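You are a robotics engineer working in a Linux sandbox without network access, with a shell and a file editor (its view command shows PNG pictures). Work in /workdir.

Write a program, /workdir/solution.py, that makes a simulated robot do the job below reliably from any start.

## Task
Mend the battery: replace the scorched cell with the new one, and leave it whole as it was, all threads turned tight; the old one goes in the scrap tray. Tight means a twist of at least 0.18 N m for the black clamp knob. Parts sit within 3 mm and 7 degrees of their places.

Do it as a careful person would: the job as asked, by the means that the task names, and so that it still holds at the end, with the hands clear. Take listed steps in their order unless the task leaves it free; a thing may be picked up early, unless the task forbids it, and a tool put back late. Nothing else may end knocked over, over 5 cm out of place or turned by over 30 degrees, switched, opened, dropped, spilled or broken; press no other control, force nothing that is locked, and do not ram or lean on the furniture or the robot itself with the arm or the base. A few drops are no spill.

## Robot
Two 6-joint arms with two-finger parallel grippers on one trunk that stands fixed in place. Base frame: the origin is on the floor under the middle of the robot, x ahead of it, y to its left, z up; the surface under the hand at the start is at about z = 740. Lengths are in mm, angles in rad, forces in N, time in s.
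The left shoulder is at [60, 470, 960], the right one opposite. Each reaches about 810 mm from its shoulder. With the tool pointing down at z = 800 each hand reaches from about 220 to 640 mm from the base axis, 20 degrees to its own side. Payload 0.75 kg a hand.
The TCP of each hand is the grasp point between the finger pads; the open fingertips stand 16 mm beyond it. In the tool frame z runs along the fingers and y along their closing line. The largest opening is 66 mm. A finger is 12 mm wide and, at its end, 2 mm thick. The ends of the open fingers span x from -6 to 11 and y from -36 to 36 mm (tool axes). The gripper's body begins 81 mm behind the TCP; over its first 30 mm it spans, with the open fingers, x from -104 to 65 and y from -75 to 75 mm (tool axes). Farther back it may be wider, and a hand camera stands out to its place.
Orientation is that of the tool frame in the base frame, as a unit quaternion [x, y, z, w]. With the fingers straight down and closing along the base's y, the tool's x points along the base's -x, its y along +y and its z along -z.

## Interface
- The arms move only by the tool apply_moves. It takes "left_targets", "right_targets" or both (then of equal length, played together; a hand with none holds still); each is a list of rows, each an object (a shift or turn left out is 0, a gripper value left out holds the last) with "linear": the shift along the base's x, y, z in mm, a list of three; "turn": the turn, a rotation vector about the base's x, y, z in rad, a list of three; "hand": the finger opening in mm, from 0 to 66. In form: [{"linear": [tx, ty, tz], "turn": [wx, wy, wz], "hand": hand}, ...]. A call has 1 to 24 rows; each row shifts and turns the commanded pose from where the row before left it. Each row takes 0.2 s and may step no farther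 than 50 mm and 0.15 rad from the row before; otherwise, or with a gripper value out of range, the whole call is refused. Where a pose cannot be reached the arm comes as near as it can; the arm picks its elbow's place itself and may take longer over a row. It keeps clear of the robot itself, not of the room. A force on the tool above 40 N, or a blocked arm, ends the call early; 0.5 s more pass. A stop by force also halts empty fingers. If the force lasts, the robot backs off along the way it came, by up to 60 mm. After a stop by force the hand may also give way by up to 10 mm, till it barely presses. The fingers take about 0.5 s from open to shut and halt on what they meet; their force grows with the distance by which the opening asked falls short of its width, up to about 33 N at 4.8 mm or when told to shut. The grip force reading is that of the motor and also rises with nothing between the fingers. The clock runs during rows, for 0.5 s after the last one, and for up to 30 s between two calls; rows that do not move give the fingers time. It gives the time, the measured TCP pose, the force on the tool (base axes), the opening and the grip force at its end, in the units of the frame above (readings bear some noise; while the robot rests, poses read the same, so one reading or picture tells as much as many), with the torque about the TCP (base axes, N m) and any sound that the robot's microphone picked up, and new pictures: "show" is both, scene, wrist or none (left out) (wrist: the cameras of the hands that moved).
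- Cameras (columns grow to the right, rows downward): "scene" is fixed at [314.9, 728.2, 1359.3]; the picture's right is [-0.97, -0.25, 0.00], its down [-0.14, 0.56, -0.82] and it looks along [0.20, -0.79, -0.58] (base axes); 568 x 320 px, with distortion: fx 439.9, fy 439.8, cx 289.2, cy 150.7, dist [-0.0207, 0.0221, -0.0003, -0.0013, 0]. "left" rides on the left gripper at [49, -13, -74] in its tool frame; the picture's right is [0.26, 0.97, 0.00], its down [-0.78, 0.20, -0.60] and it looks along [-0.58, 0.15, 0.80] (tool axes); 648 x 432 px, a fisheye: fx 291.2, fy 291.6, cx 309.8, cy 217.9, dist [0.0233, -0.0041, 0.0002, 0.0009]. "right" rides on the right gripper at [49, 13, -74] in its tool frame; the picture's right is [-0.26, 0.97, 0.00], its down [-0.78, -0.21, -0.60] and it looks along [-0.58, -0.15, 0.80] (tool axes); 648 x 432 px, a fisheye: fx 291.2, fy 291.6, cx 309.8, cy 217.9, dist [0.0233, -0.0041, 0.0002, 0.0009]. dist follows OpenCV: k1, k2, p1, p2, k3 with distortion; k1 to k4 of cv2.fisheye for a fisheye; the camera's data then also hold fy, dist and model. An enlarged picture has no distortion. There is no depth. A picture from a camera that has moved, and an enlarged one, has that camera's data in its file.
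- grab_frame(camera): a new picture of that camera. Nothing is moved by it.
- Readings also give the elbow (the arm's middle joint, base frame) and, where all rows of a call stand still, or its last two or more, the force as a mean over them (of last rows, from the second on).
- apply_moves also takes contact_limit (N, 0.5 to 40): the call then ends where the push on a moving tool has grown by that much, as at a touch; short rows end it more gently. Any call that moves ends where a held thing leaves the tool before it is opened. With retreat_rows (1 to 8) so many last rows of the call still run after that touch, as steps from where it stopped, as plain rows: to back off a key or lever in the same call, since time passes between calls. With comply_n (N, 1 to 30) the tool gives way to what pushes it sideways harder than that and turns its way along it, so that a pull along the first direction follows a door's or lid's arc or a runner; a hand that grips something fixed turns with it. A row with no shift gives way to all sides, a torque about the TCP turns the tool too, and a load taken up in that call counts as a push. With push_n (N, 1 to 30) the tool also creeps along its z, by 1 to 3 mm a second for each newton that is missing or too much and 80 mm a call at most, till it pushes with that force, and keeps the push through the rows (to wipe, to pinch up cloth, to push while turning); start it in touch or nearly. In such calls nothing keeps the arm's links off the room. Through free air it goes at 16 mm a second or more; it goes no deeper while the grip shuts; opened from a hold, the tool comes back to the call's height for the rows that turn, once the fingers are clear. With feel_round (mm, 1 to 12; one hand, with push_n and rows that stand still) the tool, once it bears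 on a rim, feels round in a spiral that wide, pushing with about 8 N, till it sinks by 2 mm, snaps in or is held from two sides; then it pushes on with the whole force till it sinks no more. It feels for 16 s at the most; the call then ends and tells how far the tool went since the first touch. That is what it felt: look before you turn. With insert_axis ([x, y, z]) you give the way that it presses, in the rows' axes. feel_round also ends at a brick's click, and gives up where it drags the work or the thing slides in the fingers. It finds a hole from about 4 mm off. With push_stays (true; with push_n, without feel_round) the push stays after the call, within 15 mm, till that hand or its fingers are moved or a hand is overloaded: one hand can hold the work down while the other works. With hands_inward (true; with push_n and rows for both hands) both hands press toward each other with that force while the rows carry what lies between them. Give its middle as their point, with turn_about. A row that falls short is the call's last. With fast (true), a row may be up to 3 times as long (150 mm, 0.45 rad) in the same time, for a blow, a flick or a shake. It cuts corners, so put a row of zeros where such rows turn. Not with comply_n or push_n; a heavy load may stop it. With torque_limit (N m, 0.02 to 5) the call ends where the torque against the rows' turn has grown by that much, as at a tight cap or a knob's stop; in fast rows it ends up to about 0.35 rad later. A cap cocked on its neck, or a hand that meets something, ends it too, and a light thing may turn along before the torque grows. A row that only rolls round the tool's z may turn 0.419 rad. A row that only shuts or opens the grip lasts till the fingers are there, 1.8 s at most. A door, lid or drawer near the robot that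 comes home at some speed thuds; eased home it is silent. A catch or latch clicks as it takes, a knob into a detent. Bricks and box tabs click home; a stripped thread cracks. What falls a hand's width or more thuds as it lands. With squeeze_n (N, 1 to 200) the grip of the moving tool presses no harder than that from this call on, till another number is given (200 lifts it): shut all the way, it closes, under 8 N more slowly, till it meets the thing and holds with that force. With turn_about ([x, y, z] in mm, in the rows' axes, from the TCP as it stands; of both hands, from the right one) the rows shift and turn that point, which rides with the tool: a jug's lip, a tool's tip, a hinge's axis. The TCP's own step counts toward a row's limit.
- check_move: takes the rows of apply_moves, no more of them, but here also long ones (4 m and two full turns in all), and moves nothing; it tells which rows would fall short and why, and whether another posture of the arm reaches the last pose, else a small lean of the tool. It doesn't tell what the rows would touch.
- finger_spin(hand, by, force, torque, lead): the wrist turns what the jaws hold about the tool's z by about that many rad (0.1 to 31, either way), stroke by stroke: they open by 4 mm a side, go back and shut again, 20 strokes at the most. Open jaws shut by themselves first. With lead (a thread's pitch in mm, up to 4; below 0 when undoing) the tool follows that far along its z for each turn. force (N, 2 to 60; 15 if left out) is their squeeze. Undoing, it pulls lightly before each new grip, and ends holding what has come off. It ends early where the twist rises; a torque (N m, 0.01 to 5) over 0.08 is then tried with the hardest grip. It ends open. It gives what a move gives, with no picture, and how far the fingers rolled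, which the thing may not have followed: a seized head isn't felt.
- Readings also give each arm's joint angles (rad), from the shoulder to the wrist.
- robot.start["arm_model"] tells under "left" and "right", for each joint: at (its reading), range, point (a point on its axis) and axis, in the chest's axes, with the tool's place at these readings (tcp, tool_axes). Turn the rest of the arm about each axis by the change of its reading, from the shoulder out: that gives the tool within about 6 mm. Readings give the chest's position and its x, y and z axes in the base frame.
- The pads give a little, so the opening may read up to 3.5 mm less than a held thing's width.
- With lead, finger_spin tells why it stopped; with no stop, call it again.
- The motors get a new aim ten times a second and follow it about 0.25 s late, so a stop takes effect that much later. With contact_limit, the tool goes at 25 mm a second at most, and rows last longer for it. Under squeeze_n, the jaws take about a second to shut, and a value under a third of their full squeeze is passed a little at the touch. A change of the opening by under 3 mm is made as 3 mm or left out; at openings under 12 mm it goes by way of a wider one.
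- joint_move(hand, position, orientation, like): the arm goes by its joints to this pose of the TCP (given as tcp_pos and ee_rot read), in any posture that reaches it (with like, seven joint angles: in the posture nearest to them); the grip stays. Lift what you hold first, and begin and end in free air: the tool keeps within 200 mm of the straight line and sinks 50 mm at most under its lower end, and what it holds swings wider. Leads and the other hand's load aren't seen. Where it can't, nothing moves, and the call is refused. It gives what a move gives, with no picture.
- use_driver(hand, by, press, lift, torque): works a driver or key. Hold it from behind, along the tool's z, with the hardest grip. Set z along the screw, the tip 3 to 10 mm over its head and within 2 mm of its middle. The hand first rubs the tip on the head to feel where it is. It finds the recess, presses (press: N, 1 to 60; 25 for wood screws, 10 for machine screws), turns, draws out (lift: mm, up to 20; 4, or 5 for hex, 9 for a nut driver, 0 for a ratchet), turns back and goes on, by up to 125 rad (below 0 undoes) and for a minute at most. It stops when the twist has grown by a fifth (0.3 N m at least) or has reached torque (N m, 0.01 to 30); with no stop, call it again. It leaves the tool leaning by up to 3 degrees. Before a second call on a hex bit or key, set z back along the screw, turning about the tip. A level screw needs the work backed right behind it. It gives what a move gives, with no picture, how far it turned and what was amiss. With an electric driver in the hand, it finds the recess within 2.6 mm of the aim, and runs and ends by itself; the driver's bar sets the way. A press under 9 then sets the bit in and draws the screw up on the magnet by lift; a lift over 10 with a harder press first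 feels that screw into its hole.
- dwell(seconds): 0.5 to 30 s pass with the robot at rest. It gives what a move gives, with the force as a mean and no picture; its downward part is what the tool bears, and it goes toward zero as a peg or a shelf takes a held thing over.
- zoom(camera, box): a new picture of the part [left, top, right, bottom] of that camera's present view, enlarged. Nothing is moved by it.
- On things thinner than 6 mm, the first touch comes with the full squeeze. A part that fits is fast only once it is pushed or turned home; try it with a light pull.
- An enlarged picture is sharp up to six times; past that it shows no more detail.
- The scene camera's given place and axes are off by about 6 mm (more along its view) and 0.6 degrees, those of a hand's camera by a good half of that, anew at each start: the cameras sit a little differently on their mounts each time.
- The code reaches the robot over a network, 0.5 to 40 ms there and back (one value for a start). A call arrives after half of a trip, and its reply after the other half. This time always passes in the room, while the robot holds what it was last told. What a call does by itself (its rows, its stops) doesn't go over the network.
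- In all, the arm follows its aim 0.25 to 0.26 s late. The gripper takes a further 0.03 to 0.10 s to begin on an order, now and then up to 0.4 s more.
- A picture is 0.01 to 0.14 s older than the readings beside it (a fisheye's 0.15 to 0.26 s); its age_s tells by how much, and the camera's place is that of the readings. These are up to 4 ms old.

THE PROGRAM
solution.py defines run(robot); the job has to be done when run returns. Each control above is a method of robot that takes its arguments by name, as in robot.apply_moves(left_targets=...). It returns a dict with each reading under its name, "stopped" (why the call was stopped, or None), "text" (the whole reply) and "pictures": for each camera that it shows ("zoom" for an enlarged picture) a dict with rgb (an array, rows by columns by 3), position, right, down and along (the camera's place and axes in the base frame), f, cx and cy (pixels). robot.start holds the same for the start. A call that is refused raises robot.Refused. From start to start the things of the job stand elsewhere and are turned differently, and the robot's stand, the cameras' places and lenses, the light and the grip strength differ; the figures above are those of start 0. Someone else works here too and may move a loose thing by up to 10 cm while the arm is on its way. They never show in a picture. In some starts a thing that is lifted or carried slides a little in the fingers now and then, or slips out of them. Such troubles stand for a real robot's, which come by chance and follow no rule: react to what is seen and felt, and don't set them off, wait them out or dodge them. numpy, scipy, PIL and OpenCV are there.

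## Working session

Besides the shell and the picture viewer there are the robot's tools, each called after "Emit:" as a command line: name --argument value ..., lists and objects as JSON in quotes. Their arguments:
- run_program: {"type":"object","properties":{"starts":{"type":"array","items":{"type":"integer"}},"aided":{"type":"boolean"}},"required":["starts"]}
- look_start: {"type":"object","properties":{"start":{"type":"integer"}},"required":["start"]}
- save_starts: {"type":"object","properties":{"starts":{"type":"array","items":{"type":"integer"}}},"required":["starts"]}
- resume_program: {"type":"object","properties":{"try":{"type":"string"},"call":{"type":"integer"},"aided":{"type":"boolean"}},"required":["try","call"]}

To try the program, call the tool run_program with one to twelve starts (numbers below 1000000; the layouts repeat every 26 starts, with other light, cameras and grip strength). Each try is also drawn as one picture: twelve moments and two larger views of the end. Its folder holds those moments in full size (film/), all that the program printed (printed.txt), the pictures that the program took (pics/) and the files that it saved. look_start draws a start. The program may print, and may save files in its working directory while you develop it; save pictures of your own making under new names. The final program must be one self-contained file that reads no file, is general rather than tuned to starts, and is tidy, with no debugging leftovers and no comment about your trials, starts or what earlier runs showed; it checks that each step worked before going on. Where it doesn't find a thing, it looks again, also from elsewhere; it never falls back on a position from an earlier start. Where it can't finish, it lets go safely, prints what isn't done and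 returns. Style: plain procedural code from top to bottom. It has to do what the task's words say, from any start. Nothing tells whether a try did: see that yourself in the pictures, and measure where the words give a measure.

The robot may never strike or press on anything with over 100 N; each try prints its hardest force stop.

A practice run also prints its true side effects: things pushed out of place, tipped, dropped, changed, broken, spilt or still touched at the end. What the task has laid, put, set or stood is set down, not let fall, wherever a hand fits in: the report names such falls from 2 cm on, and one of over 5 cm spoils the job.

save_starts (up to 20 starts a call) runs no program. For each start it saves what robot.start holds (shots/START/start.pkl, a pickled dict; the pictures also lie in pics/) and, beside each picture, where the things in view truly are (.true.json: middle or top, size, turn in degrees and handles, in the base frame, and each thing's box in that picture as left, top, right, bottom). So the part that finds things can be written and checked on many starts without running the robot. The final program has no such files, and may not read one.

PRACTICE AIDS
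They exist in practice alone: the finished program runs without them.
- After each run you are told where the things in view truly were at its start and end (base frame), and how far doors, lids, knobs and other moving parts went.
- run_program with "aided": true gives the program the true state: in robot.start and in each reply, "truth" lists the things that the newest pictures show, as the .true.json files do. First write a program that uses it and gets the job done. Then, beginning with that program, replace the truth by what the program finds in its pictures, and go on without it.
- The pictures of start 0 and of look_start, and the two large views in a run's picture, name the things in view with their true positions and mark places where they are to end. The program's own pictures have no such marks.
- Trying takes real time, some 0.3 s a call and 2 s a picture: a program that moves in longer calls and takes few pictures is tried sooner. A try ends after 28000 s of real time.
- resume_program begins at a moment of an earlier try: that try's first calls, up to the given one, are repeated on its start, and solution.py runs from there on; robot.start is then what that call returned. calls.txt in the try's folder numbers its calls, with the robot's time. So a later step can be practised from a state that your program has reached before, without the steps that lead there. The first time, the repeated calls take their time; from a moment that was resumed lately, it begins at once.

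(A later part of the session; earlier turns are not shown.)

```bash
cd /workdir; cat dev/p6_find.py dev/p7_take.py
```

```text
# ---------------------------------------------------------------- finding things

def sample(pic, image, points):
    """The values of an image where the picture shows these points, and which of them it does show."""
    seen = carry(inv(pic["pose"]), points)
    pixels = np.clip(project(pic, seen), -1, 10000).round().astype(int)
    cols, rows = np.moveaxis(np.clip(pixels, 0, np.array(image.shape[1::-1]) - 1), -1, 0)
    shown = (seen[..., 2] > 5) & (cols == pixels[..., 0]) & (rows == pixels[..., 1]) & ~pic["blind"][rows, cols]
    return image[rows, cols], shown


def mean_at(pic, image, points):
    """An image's mean over each set of points. It is lowered where less than half of them show."""
    values, shown = sample(pic, image, points)
    return (values * shown).sum(-1) / np.maximum(shown.sum(-1), shown.shape[-1] / 2)


def paints(pic):
    """Which pixels have the colour of the table, and which that of each thing, judged against the table's."""
    if "paints" not in pic:
        logs = np.log(cv2.GaussianBlur(pic["rgb"].astype(np.float32), (0, 0), 1.3) + 4)
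        colours, shown = sample(pic, logs, MAP[STATE["bare"]])
        arm = ARMS[pic["hand"]]
        if shown.sum() > 1000:
            arm["table colour"] = np.median(colours[shown], 0)
        logs -= arm.get("table colour", np.median(logs[~pic["blind"]], 0))
        light, warm = logs.max(2), logs[..., 0] - logs[..., 2]
        red, green = logs[..., 0] - logs[..., 1], logs[..., 1] - np.maximum(logs[..., 0], logs[..., 2])
        table = (np.abs(warm) < 0.12) & (np.abs(green + 0.02) < 0.09) & (light > -1.2)
        dark = ~table & (light < -0.45) & (warm > -0.4) & (red < 0.65)
        pic["paints"] = {"table": table, "tray": red > 0.65, "lid": (warm < -0.5) & (green < -0.15),
                         "new cell": green > 0.07, "old cell": dark & (green < 0.15),
                         "knob": dark & (green < 0.07) & (light < -0.8) | (warm - red > 0.6)}
    return pic["paints"]


def has_colour(pic, name, pose):
    covered = shade(pic, carry(pose, corners(THINGS[name]["shape"]))) & ~pic["blind"]
    return covered.any() and paints(pic)[name][covered].mean() > (0.22 if name == "old cell" else 0.42)


def likely_poses(pic, name, stances, places):
    """The poses, best first, in which a thing would just fill a patch of its colour."""
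    kind, _, _, size, foot, top = THINGS[name]["shape"][0]
    half, paint = np.r_[np.broadcast_to(size, 2), (top - foot) / 2], paints(pic)[name]
    inside = np.array(list(product((-0.8, -0.3, 0.3, 0.8), repeat=3))) * half * (1 if kind == "box" else [0.75, 0.75, 1])
    outside = np.array([way for way in product((-1, -0.5, 0, 0.5, 1), repeat=3) if 1 in np.abs(way)]) * (half + 5)
    found = []
    for stance in stances:
        inner, outer = carry(stance, inside + middle(name)), carry(stance, outside + middle(name))
        near = places[mean_at(pic, paint, places[:, None] + inner[::9]) > 0.3]
        scores = mean_at(pic, paint, near[:, None] + inner) - 0.7 * mean_at(pic, paint, near[:, None] + outer)
        found += [(score, nudged(stance, place)) for score, place in zip(scores, near) if score > 0.31]
    return [pose for _, pose in sorted(found, key=lambda pair: -pair[0])]


def match_patch(pic, name, pose):
    """Shifts and turns a pose on the table until the thing covers its patch of colour. Gives it and how well it does."""
    hull = corners(THINGS[name]["shape"])
    patch = paints(pic)[name] & shade(pic, carry(pose, 1.6 * hull - 0.6 * hull.mean(0)), 4) & ~pic["blind"]

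    def placed(change):
        return nudged(pose, (change[0], change[1], 0), np.radians(change[2]) * UP)

    def mismatch(change):
        covered = shade(pic, carry(placed(change), hull)) & ~pic["blind"]
        return np.count_nonzero(covered ^ patch) / max(np.count_nonzero(covered | patch), 1)

    best = np.zeros(3)
    for size in (9, -4):
        options = {"initial_simplex": best + size * np.eye(4, 3, -1), "xatol": 0.3, "fatol": 1}
        best = minimize(mismatch, best, method="Nelder-Mead", options=options).x
    return placed(best), 1 - mismatch(best)


def box_round(hand, pose, shape, margin):
    """The part of a hand camera's fisheye picture that shows a shape, and so many mm around it."""
    focus, centre, size = ARMS[hand]["lens"]
    seen = carry(inv(tool(hand) @ ARMS[hand]["mount"]) @ pose, corners(shape))
    pixels = focus * unit(seen[:, :2]) * np.arccos(unit(seen)[:, 2:]) + centre
    half = np.clip(np.ptp(pixels, axis=0).max() / 2 + focus * margin / norm(seen.mean(0)), 60, 210)
    middle = np.clip((pixels.min(0) + pixels.max(0)) / 2, half, size - half)
    return [int(v) for v in (*(middle - half), *(middle + half))]


def lookout(hand, x, y):
    """A high pose from which the table ahead shows above the fingers."""
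    return shift(x, y, TABLE + 290) @ pointing(0.4 * outward(hand, shift(x, y, 0)), 20)


def viewpoint(hand, position, aside=0, distance=90, height=140):
    """A pose from which a position on the table shows well, seen from so many degrees aside of the arm's line."""
    yaw = outward(hand, frame(p=position)) + aside
    distance = max(distance, norm((position - ARMS[hand]["shoulder"])[:2]) - 600)
    return shift(*(position - distance * ahead(yaw))[:2], TABLE + height) @ pointing(yaw, 15)


def adjust(hand, pin):
    """Works out from a hand's sightings how far each joint's reading is off, and where the battery stands.

    With pin, that place is noted for the battery; otherwise the arm's own base is shifted to agree.
    """
    arm = ARMS[hand]
    doubt = np.r_[np.radians([0.1, 0.3, 0.5, 4, 4, 4]), 300, 300, 30]
    readings, seen = zip(*[(reading, inv(arm["mount"] @ T)) for reading, T in arm["sightings"]])

    def battery(guess):
        return nudged(STATE["battery"], (*guess[6:8], 0), guess[8] * UP)

    def misfit(guess):
        misses = [np.concatenate(between(bent(hand, R, guess[:6]), battery(guess) @ T)) for R, T in zip(readings, seen)]
        return np.r_[np.ravel(misses / np.array([1, 1, 1.5, 0.005, 0.005, 0.005])), guess / doubt]

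    best = least_squares(misfit, np.zeros(9), x_scale="jac").x
    arm.update(offsets=best[:6], base=np.eye(4) if pin else STATE["battery"] @ inv(battery(best)))
    STATE["battery"] = arm["base"] @ battery(best)
    correct(hand, STATE["battery"] @ seen[-1])
    for name, thing in THINGS.items():
        if thing["seat"]:
            seat(name, *thing["seat"])


def take_bearings(hand, pin=False, yaws=(-8, 0, 8)):
    """Corrects the arm's readings by a view of the battery from afar. Tells whether it was seen."""
    shape = battery_shape()
    pic = look(hand, box_round(hand, at(0, 0, 0), shape, 35))
    T, _ = best_fit(pic, shape, [inv(pic["pose"]) @ at(0, 0, 0, yaw) for yaw in yaws], 30, (20, 4, 6))
    T, share = fit(pic, shape, T, 5, (15, 3, 3))
    if share < 0.68 or sample(pic, pic["blind"], carry(pic["pose"] @ T, corners(shape)))[1].mean() < 0.6:
        return False
    ARMS[hand]["sightings"].append((read_pose(hand), T))
    adjust(hand, pin)
    return True


def spot_battery(hand):
    """Looks for the battery from where the hand is, by its blue lid."""
    stances = [shift(0, 0, LID_SEAT) @ turn("z", yaw) for yaw in range(-45, 45, 15)]
    for lid in candidates(snap(hand, WIDE), "lid", stances, MAP.reshape(-1, 3)):
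        STATE["battery"] = shift(*lid[:2, 3], TABLE)
        if take_bearings(hand, True, range(-90, 90, 15)):
            return True
    return False


def find_battery(first):
    for hand in (other_hand(first), first):
        calibrate(hand)
        park(hand)
    for x, y in ((320, 150), (320, 0), (220, 150), (400, 120), (300, 420)):
        for hand in (first, other_hand(first)):
            sweep(hand, [lookout(hand, x, y * side_of(hand))], 35)
            calibrate(hand)
            if spot_battery(hand):
                return
    raise RuntimeError("the battery is nowhere to be seen")


def survey_views(hand):
    x, y, _ = at(0, 0, 0)[:3, 3]
    return [lookout(hand, x - 170, y + aside * side_of(hand)) for aside in (150, 20, -100)]


def learn_arm(hand, pin=False):
    """Takes bearings on the battery from several sides, unless that has been done."""
    arm = ARMS[hand]
    views = survey_views(hand) + [viewpoint(hand, at(0, 0, 0)[:3, 3], aside, 70, 230) for aside in (0, 40, -40)]
    for view in views:
        if len(arm["sightings"]) < 3 + pin or not arm["calibrated"]:
            travel(hand, view, 66)
            calibrate(hand)
            take_bearings(hand, pin)
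    if not (arm["sightings"] and arm["calibrated"]):
        raise RuntimeError(f"the {hand} hand's camera can't take its bearings")


def overview(hand, sought=None):
    """A wide picture in which the battery and the known things are masked, but for the one that is sought."""
    pic, battery = look(hand, WIDE), battery_shape()
    solids = [(at(0, 0, 0), battery[1:])] + [(at(0, 0, 0), battery[:1])] * (sought in (None, "tray"))
    solids += [(thing["pose"], thing["shape"]) for name, thing in THINGS.items()
               if thing["pose"] is not None and not (sought and name in (sought, "tray"))]
    for pose, shape in solids:
        pic["blind"] = pic["blind"] | shade(pic, carry(pose, corners(shape)), 6)
    return pic


def candidates(pic, name, stances, places):
    """The few likeliest poses in a wide picture that are apart from one another and have table or tray round them."""
    size = np.abs(corners(THINGS[name]["shape"]) - middle(name)).max()
    around = np.array([ahead(a) * (1.4 * size + r) for a in range(0, 360, 15) for r in (10, 25, 40)])
    ground, chosen = paints(pic)["table"] | paints(pic)["tray"], []
    for pose in likely_poses(pic, name, stances, places):
        centre = carry(pose, middle(name))
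        if all(norm(centre - carry(other, middle(name))) > 2 * size for other in chosen):
            if mean_at(pic, ground, centre + around) > 0.3 + 2 * mean_at(pic, paints(pic)[name], centre + around):
                chosen.append(pose)
    return chosen[:3]


def spot_tray(hand):
    pic, places = overview(hand, "tray"), MAP[norm(MAP - at(0, 0, 0)[:3, 3], axis=2) < 420]
    for pose in candidates(pic, "tray", [turn("z", yaw) for yaw in range(0, 180, 15)], places):
        pose, share = match_patch(pic, "tray", pose)
        if share > 0.86:
            THINGS["tray"]["pose"] = pose
            return True
    return False


def right_way_round(pic, name, T):
    """Tells a thing's ends apart by the marks on one of them. Gives None where neither end faces the camera."""
    poses = [T, about_middle(name, T, turn("y", 180))]
    if name not in MARKS:
        return poses[int(lean(pic["pose"] @ T) > 120)]
    marks, limit = MARKS[name]
    for this, other in (poses, poses[::-1]):
        to_eye = unit(inv(this)[:3, 3] - marks[0][4] * UP)
        if to_eye[2] * np.sign(marks[0][4] - middle(name)[2]) > (0.6 if name == "lid" else 0.25):
            this, _ = settle(pic, THINGS[name]["shape"], this, this, (1, 1, 0.01), 0.8)
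            return this if settle(pic, marks, this, this, (0.2, 0.2, 0.2), 0.8)[1] > limit else other
    return None


def sight(pic, name, reach, doubt):
    """Measures a thing near where it is thought to be. Tells whether it is there, and the same way round."""
    thing = THINGS[name]
    T, share = fit(pic, thing["shape"], inv(pic["pose"]) @ thing["pose"], reach,
                   (doubt, 0.7 if lean(thing["pose"]) < 1 else 4, 5 if name == "lid" else 0.01))
    if share < 0.6 or not has_colour(pic, name, pic["pose"] @ T):
        return False
    marked = right_way_round(pic, name, T)
    if marked is not None and marked[:3, 2] @ T[:3, 2] < 0:
        return False
    thing["pose"] = levelled(name, pic["pose"] @ T)
    return True


def recognise(pic, name, position):
    """Measures a thing that stands, lies or leans near a position. Tells whether it is there."""
    shape = THINGS[name]["shape"]
    places = position + np.array(list(product(range(-21, 22, 3), range(-21, 22, 3), [0])))
    for pitches, doubt in (([0], 2), ([90], 6), ([12, 25, 45, 65, 78], 12)):
        stances = [resting(name, yaw, pitch) for pitch in pitches
                   for yaw in range(0, {0: 90 if name == "lid" else 1, 90: 180}.get(pitch, 360), 10)]
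        guesses = {}
        for pose in likely_poses(pic, name, stances, places):
            guesses.setdefault(pose[:3, :3].tobytes(), pose)
        guesses = [inv(pic["pose"]) @ match_patch(pic, name, pose)[0] for pose in list(guesses.values())[:doubt]]
        if not guesses:
            continue
        doubts = (12, doubt, 6 if name == "lid" else 0.01)
        T, share = best_fit(pic, shape[:1], guesses, 10, doubts)
        T = right_way_round(pic, name, T) if share > 0.6 else None
        if T is None:
            continue
        T, share = fit(pic, shape, T, 2, doubts)
        pose, eye = levelled(name, pic["pose"] @ T), pic["pose"][:3, 3]
        height = lowest(name, pose) - TABLE
        if share > 0.78 and -10 < height < 100 and has_colour(pic, name, pose):
            sink = height / (eye[2] - TABLE) if height < 8 else 0
            THINGS[name]["pose"] = nudged(pose, sink * (pose[:3, 3] - eye))
            return True
    return False


def spot(hand, name):
    """Looks for a thing on the table and on top of the battery in a wide picture, and makes sure in an enlarged one."""
    if name == "tray":
        return spot_tray(hand)
    off = norm(MAP - at(0, 0, 0)[:3, 3], axis=2)
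    stances = [resting(name, yaw, pitch) for pitch in (0, 90) for yaw in range(0, 90 + pitch, 15)]
    poses = candidates(overview(hand, name), name, stances, MAP[off < 420])
    if name == ("knob" if THINGS["lid"]["seat"] else "lid"):
        poses = likely_poses(look(hand, WIDE), name, stances[:6], MAP[off < 35] + KNOB_SEAT * UP)[:1] + poses
    for pose in poses:
        pic = look(hand, box_round(hand, pose, THINGS[name]["shape"], 28))
        if recognise(pic, name, np.r_[carry(pose, middle(name))[:2], lowest(name, pose)]):
            return True
    return False


def survey(hand):
    """Finds the loose things, and maps where the table is bare and how high the rest may be.

    Behind the battery, what isn't table may rise as steeply as the leaflets do; the other things are low.
    """
    learn_arm(hand, pin=True)
    missing = [name for name in ("new cell", "tray") if THINGS[name]["pose"] is None]
    bare, seen = np.zeros((2, *MAP.shape[:2]), bool)
    for view in survey_views(hand)[::-1]:
        travel(hand, view)
        missing = [name for name in missing if not spot(hand, name)]
        pic = overview(hand)
        table, shown = sample(pic, paints(pic)["table"], MAP)
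        bare, seen = bare | (table & shown), seen | shown
    depth = cv2.distanceTransform((~bare).astype(np.uint8), cv2.DIST_L2, 5) * SQUARE
    behind = np.maximum(MAP[..., 0] - at(0, 0, 0)[0, 3] - 70, 0)
    STATE["clutter"] = np.minimum(2 * depth + 10, 45 + 3 * behind) * (seen & ~bare)
    STATE["bare"] = bare


def find(hand, name):
    """Looks for a loose thing where it was last seen, from several sides, and then all round the battery."""
    centre, last = at(0, 0, 0)[:3, 3], THINGS[name]["pose"]
    for h in (hand, other_hand(hand)):
        views = [] if last is None else [viewpoint(h, last[:3, 3], aside, 70, 165) for aside in (0, 50, -50, 95, -95)]
        views += [lookout(h, centre[0] + x, centre[1] + y * side_of(h))
                  for x, y in ((-170, 0), (-170, 200), (-40, 200), (-40, 0), (-100, -150), (-260, -100), (-260, 100))]
        learn_arm(h)
        for view in views:
            if awkward(h, within_reach(h, view)) < 1:
                travel(h, view @ ARMS[h]["grip"], None if ARMS[h]["holds"] else 66)
                if spot(h, name):
                    return
    raise RuntimeError(f"the {name} is nowhere to be seen")


def green_tops(pic):
    """For each socket, the share of the rim of the cell in it that is green."""
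    rims = np.array([[8 * ahead(a) + (x, y, CELL_SEAT + 63.8) for a in range(0, 360, 5)] for x, y in SOCKETS])
    return 1 - mean_at(pic, ~paints(pic)["new cell"], carry(at(0, 0, 0), rims))


def find_scorched(hand):
    for aside in (30, 0, -30, 60):
        travel(hand, viewpoint(hand, at(0, 0, 0)[:3, 3], aside, 45, 125), 66)
        shares = green_tops(sight_battery(hand))
        worst, second = np.argsort(shares)[:2]
        if shares[second] - shares[worst] > 0.3:
            for name, (x, y) in zip(CELLS, np.roll(SOCKETS, -worst, 0)):
                seat(name, x, y, CELL_SEAT)
            STATE["socket"] = SOCKETS[worst]
            return
    raise RuntimeError("no cell looks scorched")


# ---------------------------------------------------------------- taking and putting

def height_over(hand, goal):
    return tip(hand)[2, 3] - goal[2, 3]


def rise(hand, height, aside=(0, 0, 0)):
    """Draws the tip up in a straight line."""
    move = height * UP + aside
    goal = within_reach(hand, nudged(tip(hand), move))
    for count in range(5):
        steer(hand, goal, count == 0, 0.4, 5)
        if height_over(hand, goal) > -max(3, move[2] / 5):
            return
    raise RuntimeError(f"the {hand} hand doesn't come free")


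def lower(hand, goal, mouth=0.0, deepest=-12.0):
    """Lowers the tip toward a goal until it bears on something, and gives its height over the goal.

    It feels its way round the goal and round the mouth of a guide; inside the guide it lets itself be led.
    """
    stalls = 0
    while stalls < 3 and height_over(hand, goal) > deepest:
        height = height_over(hand, goal)
        step = np.clip(height - (mouth if height > mouth - 3 else 0) - 3, 2.5, 6)
        aim = above(tip(hand), -step) if mouth and height < mouth - 3 else above(goal, height - step)
        steer(hand, aim, loose=0.3, pace=2)
        stalls = stalls + 1 if height - height_over(hand, goal) < 0.45 * step else 0
        if force(hand)[2] > (4.5 if stalls else 10):
            break
    return height_over(hand, goal)


def close_on(hand, name):
    set_fingers(hand, 0)
    if not -4 < opening(hand) - THINGS[name]["width"] < 1.5:
        raise RuntimeError(f"the fingers don't hold the {name}")


def take(hand, name, pose):
    """Shuts the fingers on a thing at a pose; from now on it rides with the tool."""
    close_on(hand, name)
    grip = inv(tool(hand)) @ pose
    grip[1, 3] = 0
    ARMS[hand].update(holds=name, grip=grip)
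    THINGS[name].update(pose=None, seat=None)


def let_go(hand):
    """Takes back the push on what the held thing rests on, so that the hand stays put, and opens."""
    name, pose = ARMS[hand]["holds"], tip(hand)
    play_rows(hand, split(np.r_[np.clip(force(hand)[2] / 2 - 1, 0, 6) * UP, 0, 0, 0], 3))
    ARMS[hand].update(holds=None, grip=np.eye(4))
    THINGS[name]["pose"] = levelled(name, pose, 45)
    set_fingers(hand, THINGS[name]["width"] + 3)
    set_fingers(hand, THINGS[name]["open"])


def wedge_in(hand, goal):
    """Feels the fingers down round a round thing that lies on its side. Where one is blocked, it rolls the thing clear."""
    for aside in (0, 9, -9):
        go_exactly(hand, above(goal @ shift(0, aside, 0), 28), 1, 3)
        if lower(hand, goal @ shift(0, aside, 0), deepest=1.5) < 4:
            return
        rise(hand, 30 - height_over(hand, goal))
    raise RuntimeError(f"there is no room for the {hand} hand's fingers")


def pick_up(hand, name, pose, hold):
    """Takes a loose thing, with an eye on it all the way. Tells whether it was there."""
    thing = THINGS[name]
    thing["pose"] = pose
    hemmed_in = name != "lid" and abs(lean(pose) - 90) < 45 and crowded(pose @ hold, skyline(8, [name]), thing["open"]) > 1
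    travel(hand, pose @ hold @ shift(0, 0, -60), thing["open"])
    for back, reach, doubt in ((36, 25, 10), (12, 6, 3), (0, 5, 2)):
        if not sight(look(hand), name, reach, doubt):
            rise(hand, 30)
            return False
        if hemmed_in and back < 30:
            wedge_in(hand, thing["pose"] @ hold)
            break
        go_exactly(hand, thing["pose"] @ hold @ shift(0, 0, -back), 0.8 + back / 20, 1 + back / 6)
    take(hand, name, thing["pose"])
    rise(hand, 28 if tip(hand)[2, 3] > TABLE + CELL[0][5] else 15)
    look(hand)
    return True


def set_down(hand, goal):
    """Sets the held thing on what is right below it, and sees that it stays."""
    name = ARMS[hand]["holds"]
    go_exactly(hand, above(goal, 9), 3, 3)
    if lower(hand, goal, deepest=-16) > 11:
        raise RuntimeError(f"the {name} finds no footing")
    let_go(hand)
    rise(hand, 0, -36 * tool(hand)[:3, 2])
    if not sight(look(hand), name, 8, 3):
        raise RuntimeError(f"the {name} doesn't stay as it was put")


def put_aside(hand, taker, tilt=0):
    """Sets the held thing on a place that is seen to be bare, and that the taker can reach."""
    name = ARMS[hand]["holds"]
    for _ in range(5):
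        goal = free_spot(hand, taker, tilt)
        travel(hand, above(goal, 80))
        pic = overview(hand)
        table, shown = sample(pic, paints(pic)["table"], MAP)
        taken = shown & ~table & footprint(goal, THINGS[name]["shape"], 18)
        if taken.sum() < 4:
            go_exactly(hand, above(goal, 28), 8, 6, 2)
            look(hand)
            return set_down(hand, goal)
        STATE["bare"] &= ~taken
        STATE["clutter"][taken] = CELL[0][5]
    raise RuntimeError(f"there is no bare place for the {name}")


def holder_of(name):
    return next((hand for hand in HANDS if ARMS[hand]["holds"] == name), None)


def fetch(name, suits, hand):
    """Gets a loose thing into one of the hands and tilts that suit what comes next. Gives that hand.

    Where none of them can take it as it is, it is first righted or brought to a better place.
    """
    for count in range(10):
        holder = holder_of(name)
        if holder:
            if any(h == holder and abs(tilt - held_tilt(holder)) < 7 for h, tilt in suits):
                return holder
            put_aside(holder, *suits[0])
        if THINGS[name]["pose"] is None:
            find(hand, name)
        hand, pose, hold = plan_grasp(name, suits, hand, 1 + 0.1 * count)
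        learn_arm(hand)
        if not pick_up(hand, name, pose, hold):
            find(hand, name)
    raise RuntimeError(f"the {name} can't be got hold of")


def insert(hand, goal, mouth):
    """Lowers the held thing into its place on the battery. It meets its guide at the height mouth over the goal."""
    sight_battery(hand)
    go_exactly(hand, above(goal, mouth + 12), 1.5, 3, 0.8)
    for attempt in range(9):
        aim = nudged(goal, min(attempt // 2, 1) * (0.6 + 0.12 * attempt) * ahead(140 * attempt))
        sight_battery(hand)
        go_exactly(hand, above(aim, mouth + 4), 0.5, 1.5)
        if lower(hand, aim, mouth, -4) < 3:
            return
        sight_battery(hand)
        if height_over(hand, goal) < 2.5:
            return
        rise(hand, mouth + 12 - height_over(hand, goal))
    raise RuntimeError(f"the {ARMS[hand]['holds']} doesn't go into its place")


def is_seated(hand, name):
    """Whether a thing is seen to sit in its place on the battery; the knob, anywhere on the rod. Notes where it is."""
    place = {"knob": (0, 0, KNOB_SEAT + THREAD / 2), "lid": (0, 0, LID_SEAT)}.get(name) or (*STATE["socket"], CELL_SEAT)
    seat(name, *place)
    if sight(look(hand), name, 8, 4) and sight(sight_battery(hand), name, 5, 2):
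        off = (inv(at(*place)) @ THINGS[name]["pose"])[:3, 3]
        if norm(off / ((5, 5, 12) if name == "knob" else 3)) < 1:
            seat(name, *place)
            return True
    THINGS[name]["seat"] = None
    return False
```

```bash
cd /workdir; cat dev/p8_job.py dev/dbg.py dev/ed.py dev/lg dev/sm dev/x7.py
```

```text
# ---------------------------------------------------------------- the steps of the job

def knob_height(hand):
    """Sees the knob on the rod, and gives how far it is above its seat."""
    pic = sight_battery(hand)
    if not sight(pic, "knob", 5, 3):
        THINGS["knob"]["seat"] = None
        raise RuntimeError("the knob isn't on the rod")
    x, y, z = (inv(at(0, 0, 0)) @ THINGS["knob"]["pose"])[:3, 3]
    eye = (inv(at(0, 0, z + 12)) @ pic["pose"])[:3, 3]
    height = np.clip(z - 0.7 * eye[2] * np.dot([x, y], eye[:2]) / np.dot(eye[:2], eye[:2]) - KNOB_SEAT, 0, THREAD + 5)
    seat("knob", 0, 0, KNOB_SEAT + height)
    return height


def knob_grasp(hand, wound):
    return standing(THINGS["knob"]["pose"][:3, 3], outward(hand, at(0, 0, 0)) + np.degrees(wound)) @ grasp("knob", 0)


def reach_knob(hand, wound):
    """Brings the open fingers round the knob, with the wrist wound up by so many rad."""
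    if not is_at(hand, knob_grasp(hand, wound), 6, 9, 12):
        travel(hand, above(knob_grasp(hand, wound), 42), THINGS["knob"]["open"])
        sight_battery(hand)
        go_exactly(hand, above(knob_grasp(hand, wound), 20), 2, 3)
        knob_height(hand)
    if not is_at(hand, within_reach(hand, knob_grasp(hand, wound)), 1.8, 2.3, 1.5):
        go_exactly(hand, knob_grasp(hand, wound), 0.9, 1.5)


def stroke(hand, angle, pace=0.41, **options):
    """Grips the knob, turns it, lets go and winds back. Gives whether it was stopped, and the twist read at the end.

    A stop lets the arm sag, so it is propped up again before the fingers open.
    """
    reach_knob(hand, -np.sign(angle) * STROKE / 2)
    close_on(hand, "knob")
    command, before = ARMS[hand]["command"], joints(hand)[6]
    stopped = roll(hand, angle, pace, **options)
    twist = abs(STATE["now"][hand + "_moment"][2])
    if stopped:
        angle = np.sign(angle) * max(abs(joints(hand)[6] - before), 0.01)
        ARMS[hand]["command"] = command @ turn("z", -np.degrees(angle))
        command_anew(hand)
    set_fingers(hand, THINGS["knob"]["open"])
    if height_over(hand, knob_grasp(hand, 0)) < -3.5:
        rise(hand, 4)
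    roll(hand, -angle)
    return bool(stopped), twist


def clear_away(hand, name):
    """Sees to it that a thing that has come off stands on the table, clear of the battery."""
    pose = THINGS[name]["pose"]
    if pose is None or lean(pose) > 1 or norm((pose - at(0, 0, 0))[:2, 3]) < 90:
        put_aside(fetch(name, [(hand, 0)], hand), hand)


def lid_level(hand):
    """The height at which the lid is seen, with no correction of the arm."""
    seen = sight(look(hand), "lid", 8, 5)
    level = THINGS["lid"]["pose"][2, 3]
    seat("lid", 0, 0, LID_SEAT)
    return level if seen else np.nan


def lift_knob(hand):
    """Tries the knob with a short lift. If the battery comes along, it is put back."""
    reach_knob(hand, -STROKE / 2)
    close_on(hand, "knob")
    roll(hand, STROKE / 2)
    pose = standing(THINGS["knob"]["pose"][:3, 3], heading(tool(hand)[:3, 1]) - 90)
    take(hand, "knob", pose)
    before = lid_level(hand)
    rise(hand, 7)
    if lid_level(hand) - before < 2.5:
        sight_battery(hand)
        rise(hand, 15)
    else:
        lower(hand, pose, 20, -2)
        let_go(hand)
        seat("knob", 0, 0, KNOB_SEAT + THREAD)
        roll(hand, -STROKE)


def remove_knob(hand):
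    """Unscrews the knob until it has been seen twice at the top of its thread, and has turned often enough."""
    seen_high = 0
    while THINGS["knob"]["seat"]:
        if STATE["strokes"] > 30:
            raise RuntimeError("the knob doesn't come loose")
        stroke(hand, STROKE)
        STATE["strokes"] += 1
        seen_high += knob_height(hand) > THREAD - 0.7 or STATE["strokes"] > 11
        if seen_high > 1 and STATE["strokes"] >= 10:
            lift_knob(hand)
            seen_high = 0
    clear_away(hand, "knob")


def lid_pose(hand):
    """The lid's place, turned to the side of the battery that suits the arm best."""
    return at(0, 0, LID_SEAT, 90 * round((outward(hand, at(0, 0, 0)) - heading(at(0, 0, 0)[:3, 0])) / 91))


def remove_lid(hand):
    if THINGS["lid"]["seat"]:
        goal = lid_pose(hand) @ grasp("lid", 0)
        travel(hand, above(goal, 45), THINGS["lid"]["open"])
        sight_battery(hand)
        go_exactly(hand, above(goal, 22), 2, 3)
        sight_battery(hand)
        go_exactly(hand, above(goal, 14), 1.2, 2)
        go_exactly(hand, goal, 0.8, 1)
        take(hand, "lid", lid_pose(hand))
        rise(hand, 9)
        sight_battery(hand)
        rise(hand, 28)
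    clear_away(hand, "lid")


def corner_way():
    """The direction from the rod to the scorched cell's socket."""
    return unit(at(*STATE["socket"], 0)[:3, 3] - at(0, 0, 0)[:3, 3])


def socket_pose(hand):
    """That socket, turned so that the fingers pass between the other cells."""
    yaw = heading(-corner_way())
    return standing(at(*STATE["socket"], CELL_SEAT)[:3, 3], yaw + 180 * (abs(wrap(yaw - outward(hand, at(0, 0, 0)))) > 125))


def tray_spot(hand):
    """The place in the tray that is nearest to an arm and well clear of the walls."""
    tray = THINGS["tray"]["pose"]
    room = np.array(TRAY[0][3]) - 27
    return carry(tray, (*np.clip(carry(inv(tray), ARMS[hand]["shoulder"])[:2], -room, room), TRAY_FLOOR))


def tray_grasps():
    """The hands and tilts with which a cell can be stood in the tray, the easiest first."""
    heights, options = skyline(8, ["tray", "old cell"]), []
    for hand, tilt in product(HANDS, range(0, 56, 5)):
        cost, _ = easiest(hand, "old cell", frame(p=tray_spot(hand) + 20 * UP), grasp("old cell", tilt), heights)
        options.append((cost + tilt / 80, hand, tilt))
    return [(hand, tilt) for cost, hand, tilt in sorted(options) if cost <= max(0.9, min(options)[0])]


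def remove_cell(hand):
    if "socket" not in STATE:
        find_scorched(hand)
    if THINGS["tray"]["pose"] is None:
        find(hand, "tray")
    if THINGS["old cell"]["seat"]:
        pose = socket_pose(hand)
        tilts = [tilt for h, tilt in tray_grasps()
                 if h == hand and tilt <= 25 and awkward(hand, above(pose, 50) @ grasp("old cell", tilt)) < 0.6]
        goal = pose @ grasp("old cell", tilts[0] if tilts else 0)
        travel(hand, above(goal, 60), THINGS["old cell"]["open"])
        sight_battery(hand)
        go_exactly(hand, above(goal, 38), 2, 3)
        sight_battery(hand)
        go_exactly(hand, above(goal, 28), 1, 3)
        go_exactly(hand, above(goal, 12), 1, 3)
        go_exactly(hand, goal, 0.7, 1.5)
        take(hand, "old cell", pose)
        rise(hand, 10)
        sight_battery(hand)
        rise(hand, 18)
        rise(hand, 20, 20 * corner_way())


def is_scrapped():
    cell = THINGS["old cell"]["pose"]
    return cell is not None and (np.abs(carry(inv(THINGS["tray"]["pose"]) @ cell, (0, 0, 32))[:2]) < TRAY[0][3]).all()


def scrap_cell(hand):
    remove_cell(hand)
    for _ in range(6):
        if is_scrapped():
            return
        holder = fetch("old cell", tray_grasps(), hand)
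        for height in (70, 42):
            position = tray_spot(holder)
            _, goal = easiest(holder, "old cell", frame(p=position), inv(ARMS[holder]["grip"]), skyline(8, ["tray"]))
            travel(holder, above(goal, height))
            look(holder)
            if not spot_tray(holder):
                find(holder, "tray")
                break
            if norm(tray_spot(holder) - position) > height / 3:
                break
        else:
            goal[:3, 3] = tray_spot(holder)
            go_exactly(holder, above(goal, 34), 5, 5, 2)
            set_down(holder, goal)
    raise RuntimeError("the scorched cell isn't in the tray")


def fit_cell(hand):
    if not THINGS["new cell"]["seat"]:
        fetch("new cell", [(hand, 0)], hand)
        travel(hand, nudged(socket_pose(hand), 50 * UP + 20 * corner_way()))
        insert(hand, socket_pose(hand), CASE_TOP - CELL_SEAT)
        let_go(hand)
        rise(hand, 40, 8 * corner_way())
        if not is_seated(hand, "new cell"):
            raise RuntimeError("the new cell doesn't sit in its socket")


def fit_lid(hand):
    if not THINGS["lid"]["seat"]:
        fetch("lid", [(hand, 0)], hand)
        travel(hand, above(lid_pose(hand), 55))
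        insert(hand, lid_pose(hand), ROD_TOP - LID_SEAT)
        let_go(hand)
        rise(hand, 35)
        if not is_seated(hand, "lid"):
            raise RuntimeError("the lid doesn't sit on the cells")


def fit_knob(hand):
    if not THINGS["knob"]["seat"]:
        fetch("knob", [(hand, 0)], hand)
        pose = standing(at(0, 0, KNOB_SEAT + THREAD)[:3, 3], outward(hand, at(0, 0, 0)))
        travel(hand, above(pose, 35))
        insert(hand, pose, ROD_TOP - KNOB_SEAT - THREAD)
        roll(hand, -STROKE / 2, 0.2)
        let_go(hand)
        seat("knob", 0, 0, KNOB_SEAT + THREAD)
        roll(hand, STROKE)
        knob_height(hand)


def tighten_knob(hand):
    """Runs the knob down until it is felt to bear, then turns on in short strokes and measures the twist.

    The twist of the free strokes is the wrist's own friction, which doesn't count.
    """
    fit_knob(hand)
    free = [0.1]
    for _ in range(20):
        stopped, twist = stroke(hand, -STROKE, 0.3, torque_limit=0.08)
        if knob_height(hand) < THREAD / 2 and stopped:
            break
        if not stopped:
            free.append(twist)
    else:
        raise RuntimeError("the knob doesn't run down its thread")
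    twists = []
    for _ in range(8):
        stopped, twist = stroke(hand, -0.4, 0.025, torque_limit=2 * TIGHT)
        knob_height(hand)
        twists.append(2 * TIGHT if stopped else twist - np.median(free))
        if sum(twist > 1.15 * TIGHT for twist in twists) >= 4:
            return
    if max(twists) < TIGHT:
        raise RuntimeError("the knob doesn't get tight")


def check_scrap(hand):
    """Sees that the scorched cell is still in the tray, and otherwise puts it there again."""
    withdraw(hand)
    find(hand, "tray")
    if not (is_scrapped() and has_colour(look(hand, WIDE), "old cell", THINGS["old cell"]["pose"])):
        find(hand, "old cell")
        scrap_cell(hand)


# ---------------------------------------------------------------- the job, and its mishaps

def withdraw(hand):
    """Takes a hand straight up from what it is near."""
    if not ARMS[hand]["holds"] and opening(hand) < 63:
        set_fingers(hand, min(opening(hand) + 8, 66))
    if tool(hand)[2, 3] < TABLE + 150:
        rise(hand, 40)


def recover(hand, name):
    """Gets the hands clear, and finds the thing in question anew: in its place on the battery, or elsewhere."""
    for h in HANDS:
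        withdraw(h)
    if name is None or THINGS[name]["seat"] or THINGS[name]["pose"] is None:
        return
    if norm((THINGS[name]["pose"] - at(0, 0, 0))[:2, 3]) < 40:
        travel(hand, viewpoint(hand, at(0, 0, 0)[:3, 3], 0, 20, 150), 66)
        if is_seated(hand, name):
            return
    find(hand, name)
    if name == "knob" and norm((THINGS[name]["pose"] - at(0, 0, 0))[:2, 3]) < 7:
        seat(name, 0, 0, KNOB_SEAT + THREAD / 2)


def attempt(step, hand, name=None):
    """Does a step that handles a thing, and takes it up again after a mishap. Tells whether it got done."""
    for count in range(5):
        try:
            if count:
                recover(hand, name)
            step(hand)
            return True
        except (RuntimeError, STATE["robot"].Refused) as mishap:
            print(f"Mishap: {mishap}.")
    return False


def leave(hand):
    """Puts down what a hand still holds, and takes it out of the way."""
    withdraw(hand)
    if ARMS[hand]["holds"]:
        put_aside(hand, hand)
    if not ARMS[hand]["parked"]:
        park(hand)


def set_up(robot):
    STATE.clear()
    STATE.update(robot=robot, now=robot.start, strokes=0, clutter=np.zeros(MAP.shape[:2]),
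                 bare=(np.abs(MAP[..., :2] - (400, 100)) < (200, 300)).all(2))
    for hand in HANDS:
        set_up_arm(hand)
    seats = {"lid": (0, 0, LID_SEAT), "knob": (0, 0, KNOB_SEAT)}
    seats.update({name: (x, y, CELL_SEAT) for name, (x, y) in zip(CELLS, SOCKETS)})
    for name, (shape, height, width, gap) in PARTS.items():
        THINGS[name] = {"shape": shape, "grasp": height, "width": width, "open": gap, "pose": None, "seat": seats.get(name)}


def run(robot):
    set_up(robot)
    steps = [(survey, None, "looking the table over"),
             (remove_knob, "knob", "taking the knob off"),
             (remove_lid, "lid", "taking the lid off"),
             (scrap_cell, "old cell", "putting the scorched cell in the scrap tray"),
             (fit_cell, "new cell", "putting the new cell in"),
             (fit_lid, "lid", "putting the lid on"),
             (tighten_knob, "knob", "screwing the knob tight"),
             (check_scrap, None, "making sure that the scorched cell is still in the tray")]
    if attempt(find_battery, "left"):
        hand = min(HANDS, key=lambda h: norm(at(0, 0, 0)[:3, 3] - ARMS[h]["shoulder"]))
        while steps and attempt(steps[0][0], hand, steps[0][1]):
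            steps.pop(0)
    undone = [words for _, _, words in steps]
    for hand in sorted(HANDS, key=lambda h: ARMS[h]["parked"]):
        if not attempt(leave, hand):
            undone.append(f"taking the {hand} hand out of the way")
    print(f"Not done: {'; '.join(undone)}." if undone else "The battery is mended.")



# ---- dev
import pickle,time,functools
T0=time.time()
from PIL import Image
np.set_printoptions(precision=2,suppress=True,linewidth=200)
DBG={'n':0,'fits':[],'truth':{},'snaps':{},'steers':[],'marks':{}}
def _truth(r):
    tr=r.get('truth') or []
    for t in tr:
        if 'centre' in t:
            o=DBG['truth'].get(t['name'])
            DBG['truth'][t['name']]=t
_act=act
def act(control,**a):
    DBG['n']+=1;r=_act(control,**a);_truth(r)
    if control=='zoom': r['pictures']['zoom']['n']=DBG['n']
    ex=[l for l in r['text'].split('\n') if not l.startswith(('left_','right_','chest','t:','left joints','right joints','stops so far','stopped'))]
    if control not in('zoom',) and (ex or r['stopped']): print('   #',DBG['n'],control,r['stopped'],ex)
    return r
_snap=snap
def snap(hand,box=CLOSE):
    p=_snap(hand,box)
    DBG['snaps'][p['n']]=dict(png=cv2.imencode('.png',p['rgb'])[1],box=box,f=p['f'],cx=p['cx'],cy=p['cy'],pose=p['pose'],hand=hand,now={k:v for k,v in STATE['now'].items() if k not in('pictures','text','truth','arm_model')},arm=pickle.loads(pickle.dumps(ARMS[hand])),things=pickle.loads(pickle.dumps(THINGS)),battery=STATE.get('battery'),truth=dict(DBG['truth']))
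    return p
_fit=fit
def fit(pic,shape,guess,reach,doubt):
    T,s=_fit(pic,shape,guess,reach,doubt)
    off=inv(guess)@T;k=len(DBG['fits'])
    nm={str(CELL[:1]):'cell0',str(KNOB[:1]):'knob0',str(CELL):'cell',str(LID):'lid',str(KNOB):'knob',str(TRAY):'tray'}.get(str(shape),'fingers' if shape[0][0]=='line' else 'battery')
    print('     fit',pic['n'],k,nm,round(s,2),off[:3,3],np.degrees(rotvec(off)))
    DBG['fits'].append(dict(n=pic['n'],name=nm,blind=np.packbits(pic['blind']),shape=shape,guess=guess,reach=reach,doubt=doubt,T=T,s=s,pose=pic['pose']))
    return T,s
def state(h):
    T=tip(h);n=STATE['now'];U=inv(STATE.get('battery',np.eye(4)))@T
    return f"{U[:3,3].round(1)} ax {np.degrees(U[:2,2]).round(1)} yaw {heading(U[:3,1])-90:.1f} F {n[h+'_wrist_force']} Mz {n[h+'_moment'][2]} w {n[h+'_width']} lead {np.round(lead(h)*1000).astype(int)}"
def _log(name,level,enter=False):
    f=globals().get(name)
    if f is None: return
    def g(*a,**k):
        h=a[0] if a and isinstance(a[0],str) and a[0] in HANDS else None;n0=DBG['n']
        arg=[round(x,2) if isinstance(x,float) else x for x in a if isinstance(x,(str,int,float))]
        if enter: print(' '*level+'>>',name,arg,'call',DBG['n'],'t',STATE['now']['t'],'real',round(time.time()-T0))
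        if enter: DBG['marks'][DBG['n']]=pickle.dumps(({k:v for k,v in STATE.items() if k not in('robot','now','views')},ARMS,THINGS,DBG['truth']))
        if name=='pick_up': T=a[2]@a[3];print('   lean',round(lean(a[2])),'at',a[2][:3,3].round(),'tool yaw',round(wrap(heading(T[:3,1])-90-outward(h,T))),'tilt',round(180-lean(T)))
        r=f(*a,**k)
        if not enter: print(' '*level+name,arg[1:] if h else arg,f"{n0}+{DBG['n']-n0}",'->',round(r,2) if isinstance(r,float) else r if isinstance(r,(bool,str,np.bool_,tuple)) else '',state(h) if h else '')
        if name=='spot' and r: print('     at',THINGS[a[1]]['pose'][:3,3],round(heading(THINGS[a[1]]['pose'][:3,0])),'lean',round(lean(THINGS[a[1]]['pose'])))
        if name=='take_bearings': print('     battery',STATE['battery'][:3,3],round(heading(STATE['battery'][:3,0]),1),'offsets',np.degrees(ARMS[h]['offsets']))
        if name in('sight_battery','take_bearings'): print('     error',ARMS[h]['error'][0],np.degrees(ARMS[h]['error'][1]),'grip',ARMS[h]['grip'][:3,3],np.degrees(ARMS[h]['grip'][:2,2]))
        return r
    globals()[name]=g
for _n in 'find_battery find_scorched put_aside set_down fetch survey remove_knob remove_lid remove_cell scrap_cell fetch_cell fit_cell fit_lid fit_knob tighten_knob pick_up put_down insert find recover lift_knob check_scrap leave wedge_in'.split(): _log(_n,0,True)
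for _n in 'stroke spot is_seated go_exactly lower rise travel roll close_on knob_height sight_battery take_bearings let_go lid_level spot_tray'.split(): _log(_n,2)
_st=steer
def steer(hand,goal,*a,**k):
    P=turn('z',outward(hand,tip(hand)))[:3,:3];w=between(tip(hand),goal);b=lead(hand);band=ARMS[hand]['slack'].copy();c=ARMS[hand]['command'];r0=read_pose(hand)
    _st(hand,goal,*a,**k);e=between(tip(hand),goal);f=lambda v:np.round(v*1000).astype(int)
    DBG['steers'].append(dict(n=DBG['n'],hand=hand,c0=c,c1=ARMS[hand]['command'],r0=r0,r1=read_pose(hand),J=jacobian(hand),q=joints(hand),band=band,want=w,left=e,a=a,k=k,F=STATE['now'][hand+'_wrist_force'],holds=ARMS[hand]['holds']))
    print('       st',DBG['n'],'T' if a and a[0] else '-',(w[0]@P).round(1),(np.degrees(w[1])@P).round(1),'>',(e[0]@P).round(1),'lead',f(lead(hand)),'slack',f(ARMS[hand]['slack'][:3]),'Fz',STATE['now'][hand+'_wrist_force'][2])
_sg=sight
def sight(pic,name,*a):
    r=_sg(pic,name,*a)
    if not r: print('   not sighted',name,pic['n'],round(DBG['fits'][-1]['s'],2))
    return r
_run=run
def run(robot):
    _truth(robot.start)
    try: _run(robot)
    except Exception:
        import traceback;print('!!',traceback.format_exc())
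    DBG['state']={k:v for k,v in STATE.items() if k not in('robot','now')}
    pickle.dump(DBG,open('dbg.pkl','wb'));print('\n'*3000)
import re,glob
def _f(f): return glob.glob('/workdir/dev/%s*.py'%f)[0]
def sub(f,a,b,cnt=1):
    f=_f(f);s=open(f).read();assert a in s,(f,a);open(f,'w').write(s.replace(a,b,cnt))
def setdef(name,new):
    for f in sorted(glob.glob('/workdir/dev/p[0-9]_*.py')):
        s=open(f).read();m=re.search(r'^def %s\(.*?(?=^def |^# -----|\Z)'%name,s,re.S|re.M)
        if m:
            open(f,'w').write(s[:m.start()]+(new.strip('\n')+'\n\n\n' if new.strip() else '')+s[m.end():]);return
    raise Exception(name)
#!/bin/bash
# lg run:start 'from pattern' nlines [grep -v pattern]
f=/workdir/runs/${1/:/_start}/printed.txt
grep -v '^$' $f | sed -n "/$2/,\$p" | grep -Ev "${4:-^       st|^     fit|^     error|^  sight_battery}" | head -${3:-60} | sed 's/  */ /g;s/\[ /[/g' | cut -c1-${W:-170}
#!/bin/bash
for f in /workdir/runs/$1_start*/printed.txt; do echo "== ${f#/workdir/runs/}"; grep -E "${2:-^!!|Error|^Mishap|^Not done|mended|^  File|not sighted}" $f | cut -c1-${W:-150}; grep '^  stroke \[-0.4' $f | sed 's/.*-> (\(.\)[a-z]*, \([0-9.]*\)).*/\1\2/' | tr '\n' ' '; echo; done
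_job=run
TRUE={'knob':'black clamp knob','lid':'blue contact lid','old cell':'scorched cell','new cell':'new cell'}
def drop(h,rng,z):
    name=ARMS[h]['holds'];c=at(0,0,0)[:3,3]
    r=rng.uniform(*{'knob':(6,45),'lid':(6,55)}.get(name,(25,70)));a=outward(h,at(0,0,0))+180+rng.uniform(-110,110)
    p=c+r*ahead(a)
    sweep(h,[above(tip(h),max(TABLE+z-tip(h)[2,3],1)),frame(tip(h)[:3,:3],p+z*UP)])
    set_fingers(h,66);ARMS[h].update(holds=None,grip=np.eye(4))
    sweep(h,[above(tip(h),40)])
    act('dwell',seconds=3);act('grab_frame',camera='scene');act('grab_frame',camera=h)
    for aside in (0,50,-50):
        t=DBG['truth'][TRUE[name]];q=np.array(t['centre'],float)
        if q[2]<700 or norm(q-c)>350: q=c
        v=viewpoint(h,q,aside,70,165)
        if awkward(h,within_reach(h,v))>1.2: continue
        travel(h,v,66);look(h,WIDE)
        t=DBG['truth'][TRUE[name]];q=np.array(t['centre'],float)
        s={'knob':14,'lid':30}.get(name,26)
        look(h,box_round(h,frame(p=q),[('box',0,0,(s,s),-s/2,s/2)],15));print('!! view',name.replace(' ','_'),DBG['n'],round(r),carry(inv(at(0,0,0)),q),t.get('size'))
def run(robot):
    global put_aside,scrap_cell
    rng=np.random.default_rng(int(abs(robot.start['left_tcp_pos'][0])*1000))
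    put_aside=lambda h,*a: drop(h,rng,rng.uniform(103,122))
    def scrap_cell(h):
        try:
            remove_cell(h);drop(h,rng,rng.uniform(98,115))
        except RuntimeError as e: print('!! no old',e);recover(h)
        pos,hs=THINGS['new cell']['pose'][:3,3],skyline(8,['new cell'])
        b,yaw=best_yaw(h,'new cell',pos,0,hs)
        if b<1 and pick_up(h,'new cell',yaw,0): drop(h,rng,rng.uniform(98,115))
        raise KeyError('end')
    _job(robot)
```

Emit:
resume_program --try "runs/019_start48" --call 186 --aided true

```text
start 48: the program ran to its end; ended at 743 s after 309 calls; force stops 1, the hardest at 40 N; side effects: none; picture: runs/023_start48/film.png
truly, at the start (base frame, mm): green cell middle [484.0, 69.0, 782.0], turned -90.0 degrees; green cell middle [484.0, 41.0, 782.0], turned -90.0 degrees; green cell middle [456.0, 69.0, 782.0], turned -90.0 degrees; new cell middle [403.0, 191.0, 772.0], turned -157.0 degrees; blue contact lid middle [470.0, 55.0, 817.0], turned -90.0 degrees; black clamp knob middle [470.0, 55.0, 832.0], turned -90.0 degrees; scorched cell middle [456.0, 41.0, 782.0], turned -90.0 degrees; scrap top [442.0, -115.0, 744.0], turned -85.0 degrees; battery case middle [470.0, 55.0, 790.0], turned -90.0 degrees; cell stand middle [490.0, 195.0, 750.0], turned -90.0 degrees; scrap tray middle [442.0, -115.0, 754.0], turned -85.0 degrees; blue blade fuse middle [468.0, 376.0, 758.0], turned -90.0 degrees; leaflet middle [680.0, 102.0, 873.0], turned -99.0 degrees; green terminal plug middle [520.0, 376.0, 757.0], turned -90.0 degrees; orange terminal plug middle [576.0, 376.0, 757.0], turned -90.0 degrees; brass contact ring middle [520.0, -270.0, 744.0], turned -90.0 degrees
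truly, at the end (base frame, mm): green cell middle [484.0, 69.0, 782.0], turned -90.0 degrees; green cell middle [484.0, 41.0, 782.0], turned -90.0 degrees; green cell middle [456.0, 69.0, 782.0], turned -89.0 degrees; new cell middle [403.0, 191.0, 772.0], turned -157.0 degrees; blue contact lid middle [329.0, -53.0, 768.0], turned 60.0 degrees; black clamp knob middle [324.0, 20.0, 748.0], turned 180.0 degrees; scorched cell middle [423.0, -88.0, 776.0], turned 169.0 degrees; scrap top [442.0, -115.0, 744.0], turned -85.0 degrees; leaflet middle [708.0, 130.0, 873.0], turned -105.0 degrees; orange terminal plug middle [576.0, 376.0, 757.0], turned -90.0 degrees; black relay middle [576.0, 428.0, 762.0], turned 90.0 degrees; green terminal plug middle [520.0, 376.0, 757.0], turned -90.0 degrees; brass contact ring middle [520.0, -270.0, 744.0], turned -90.0 degrees; slotted pad middle [520.0, 428.0, 747.0], turned -90.0 degrees; blue spacer middle [595.0, -270.0, 744.0], turned -90.0 degrees; ball bearing middle [485.0, -335.0, 745.0], turned -90.0 degrees
```

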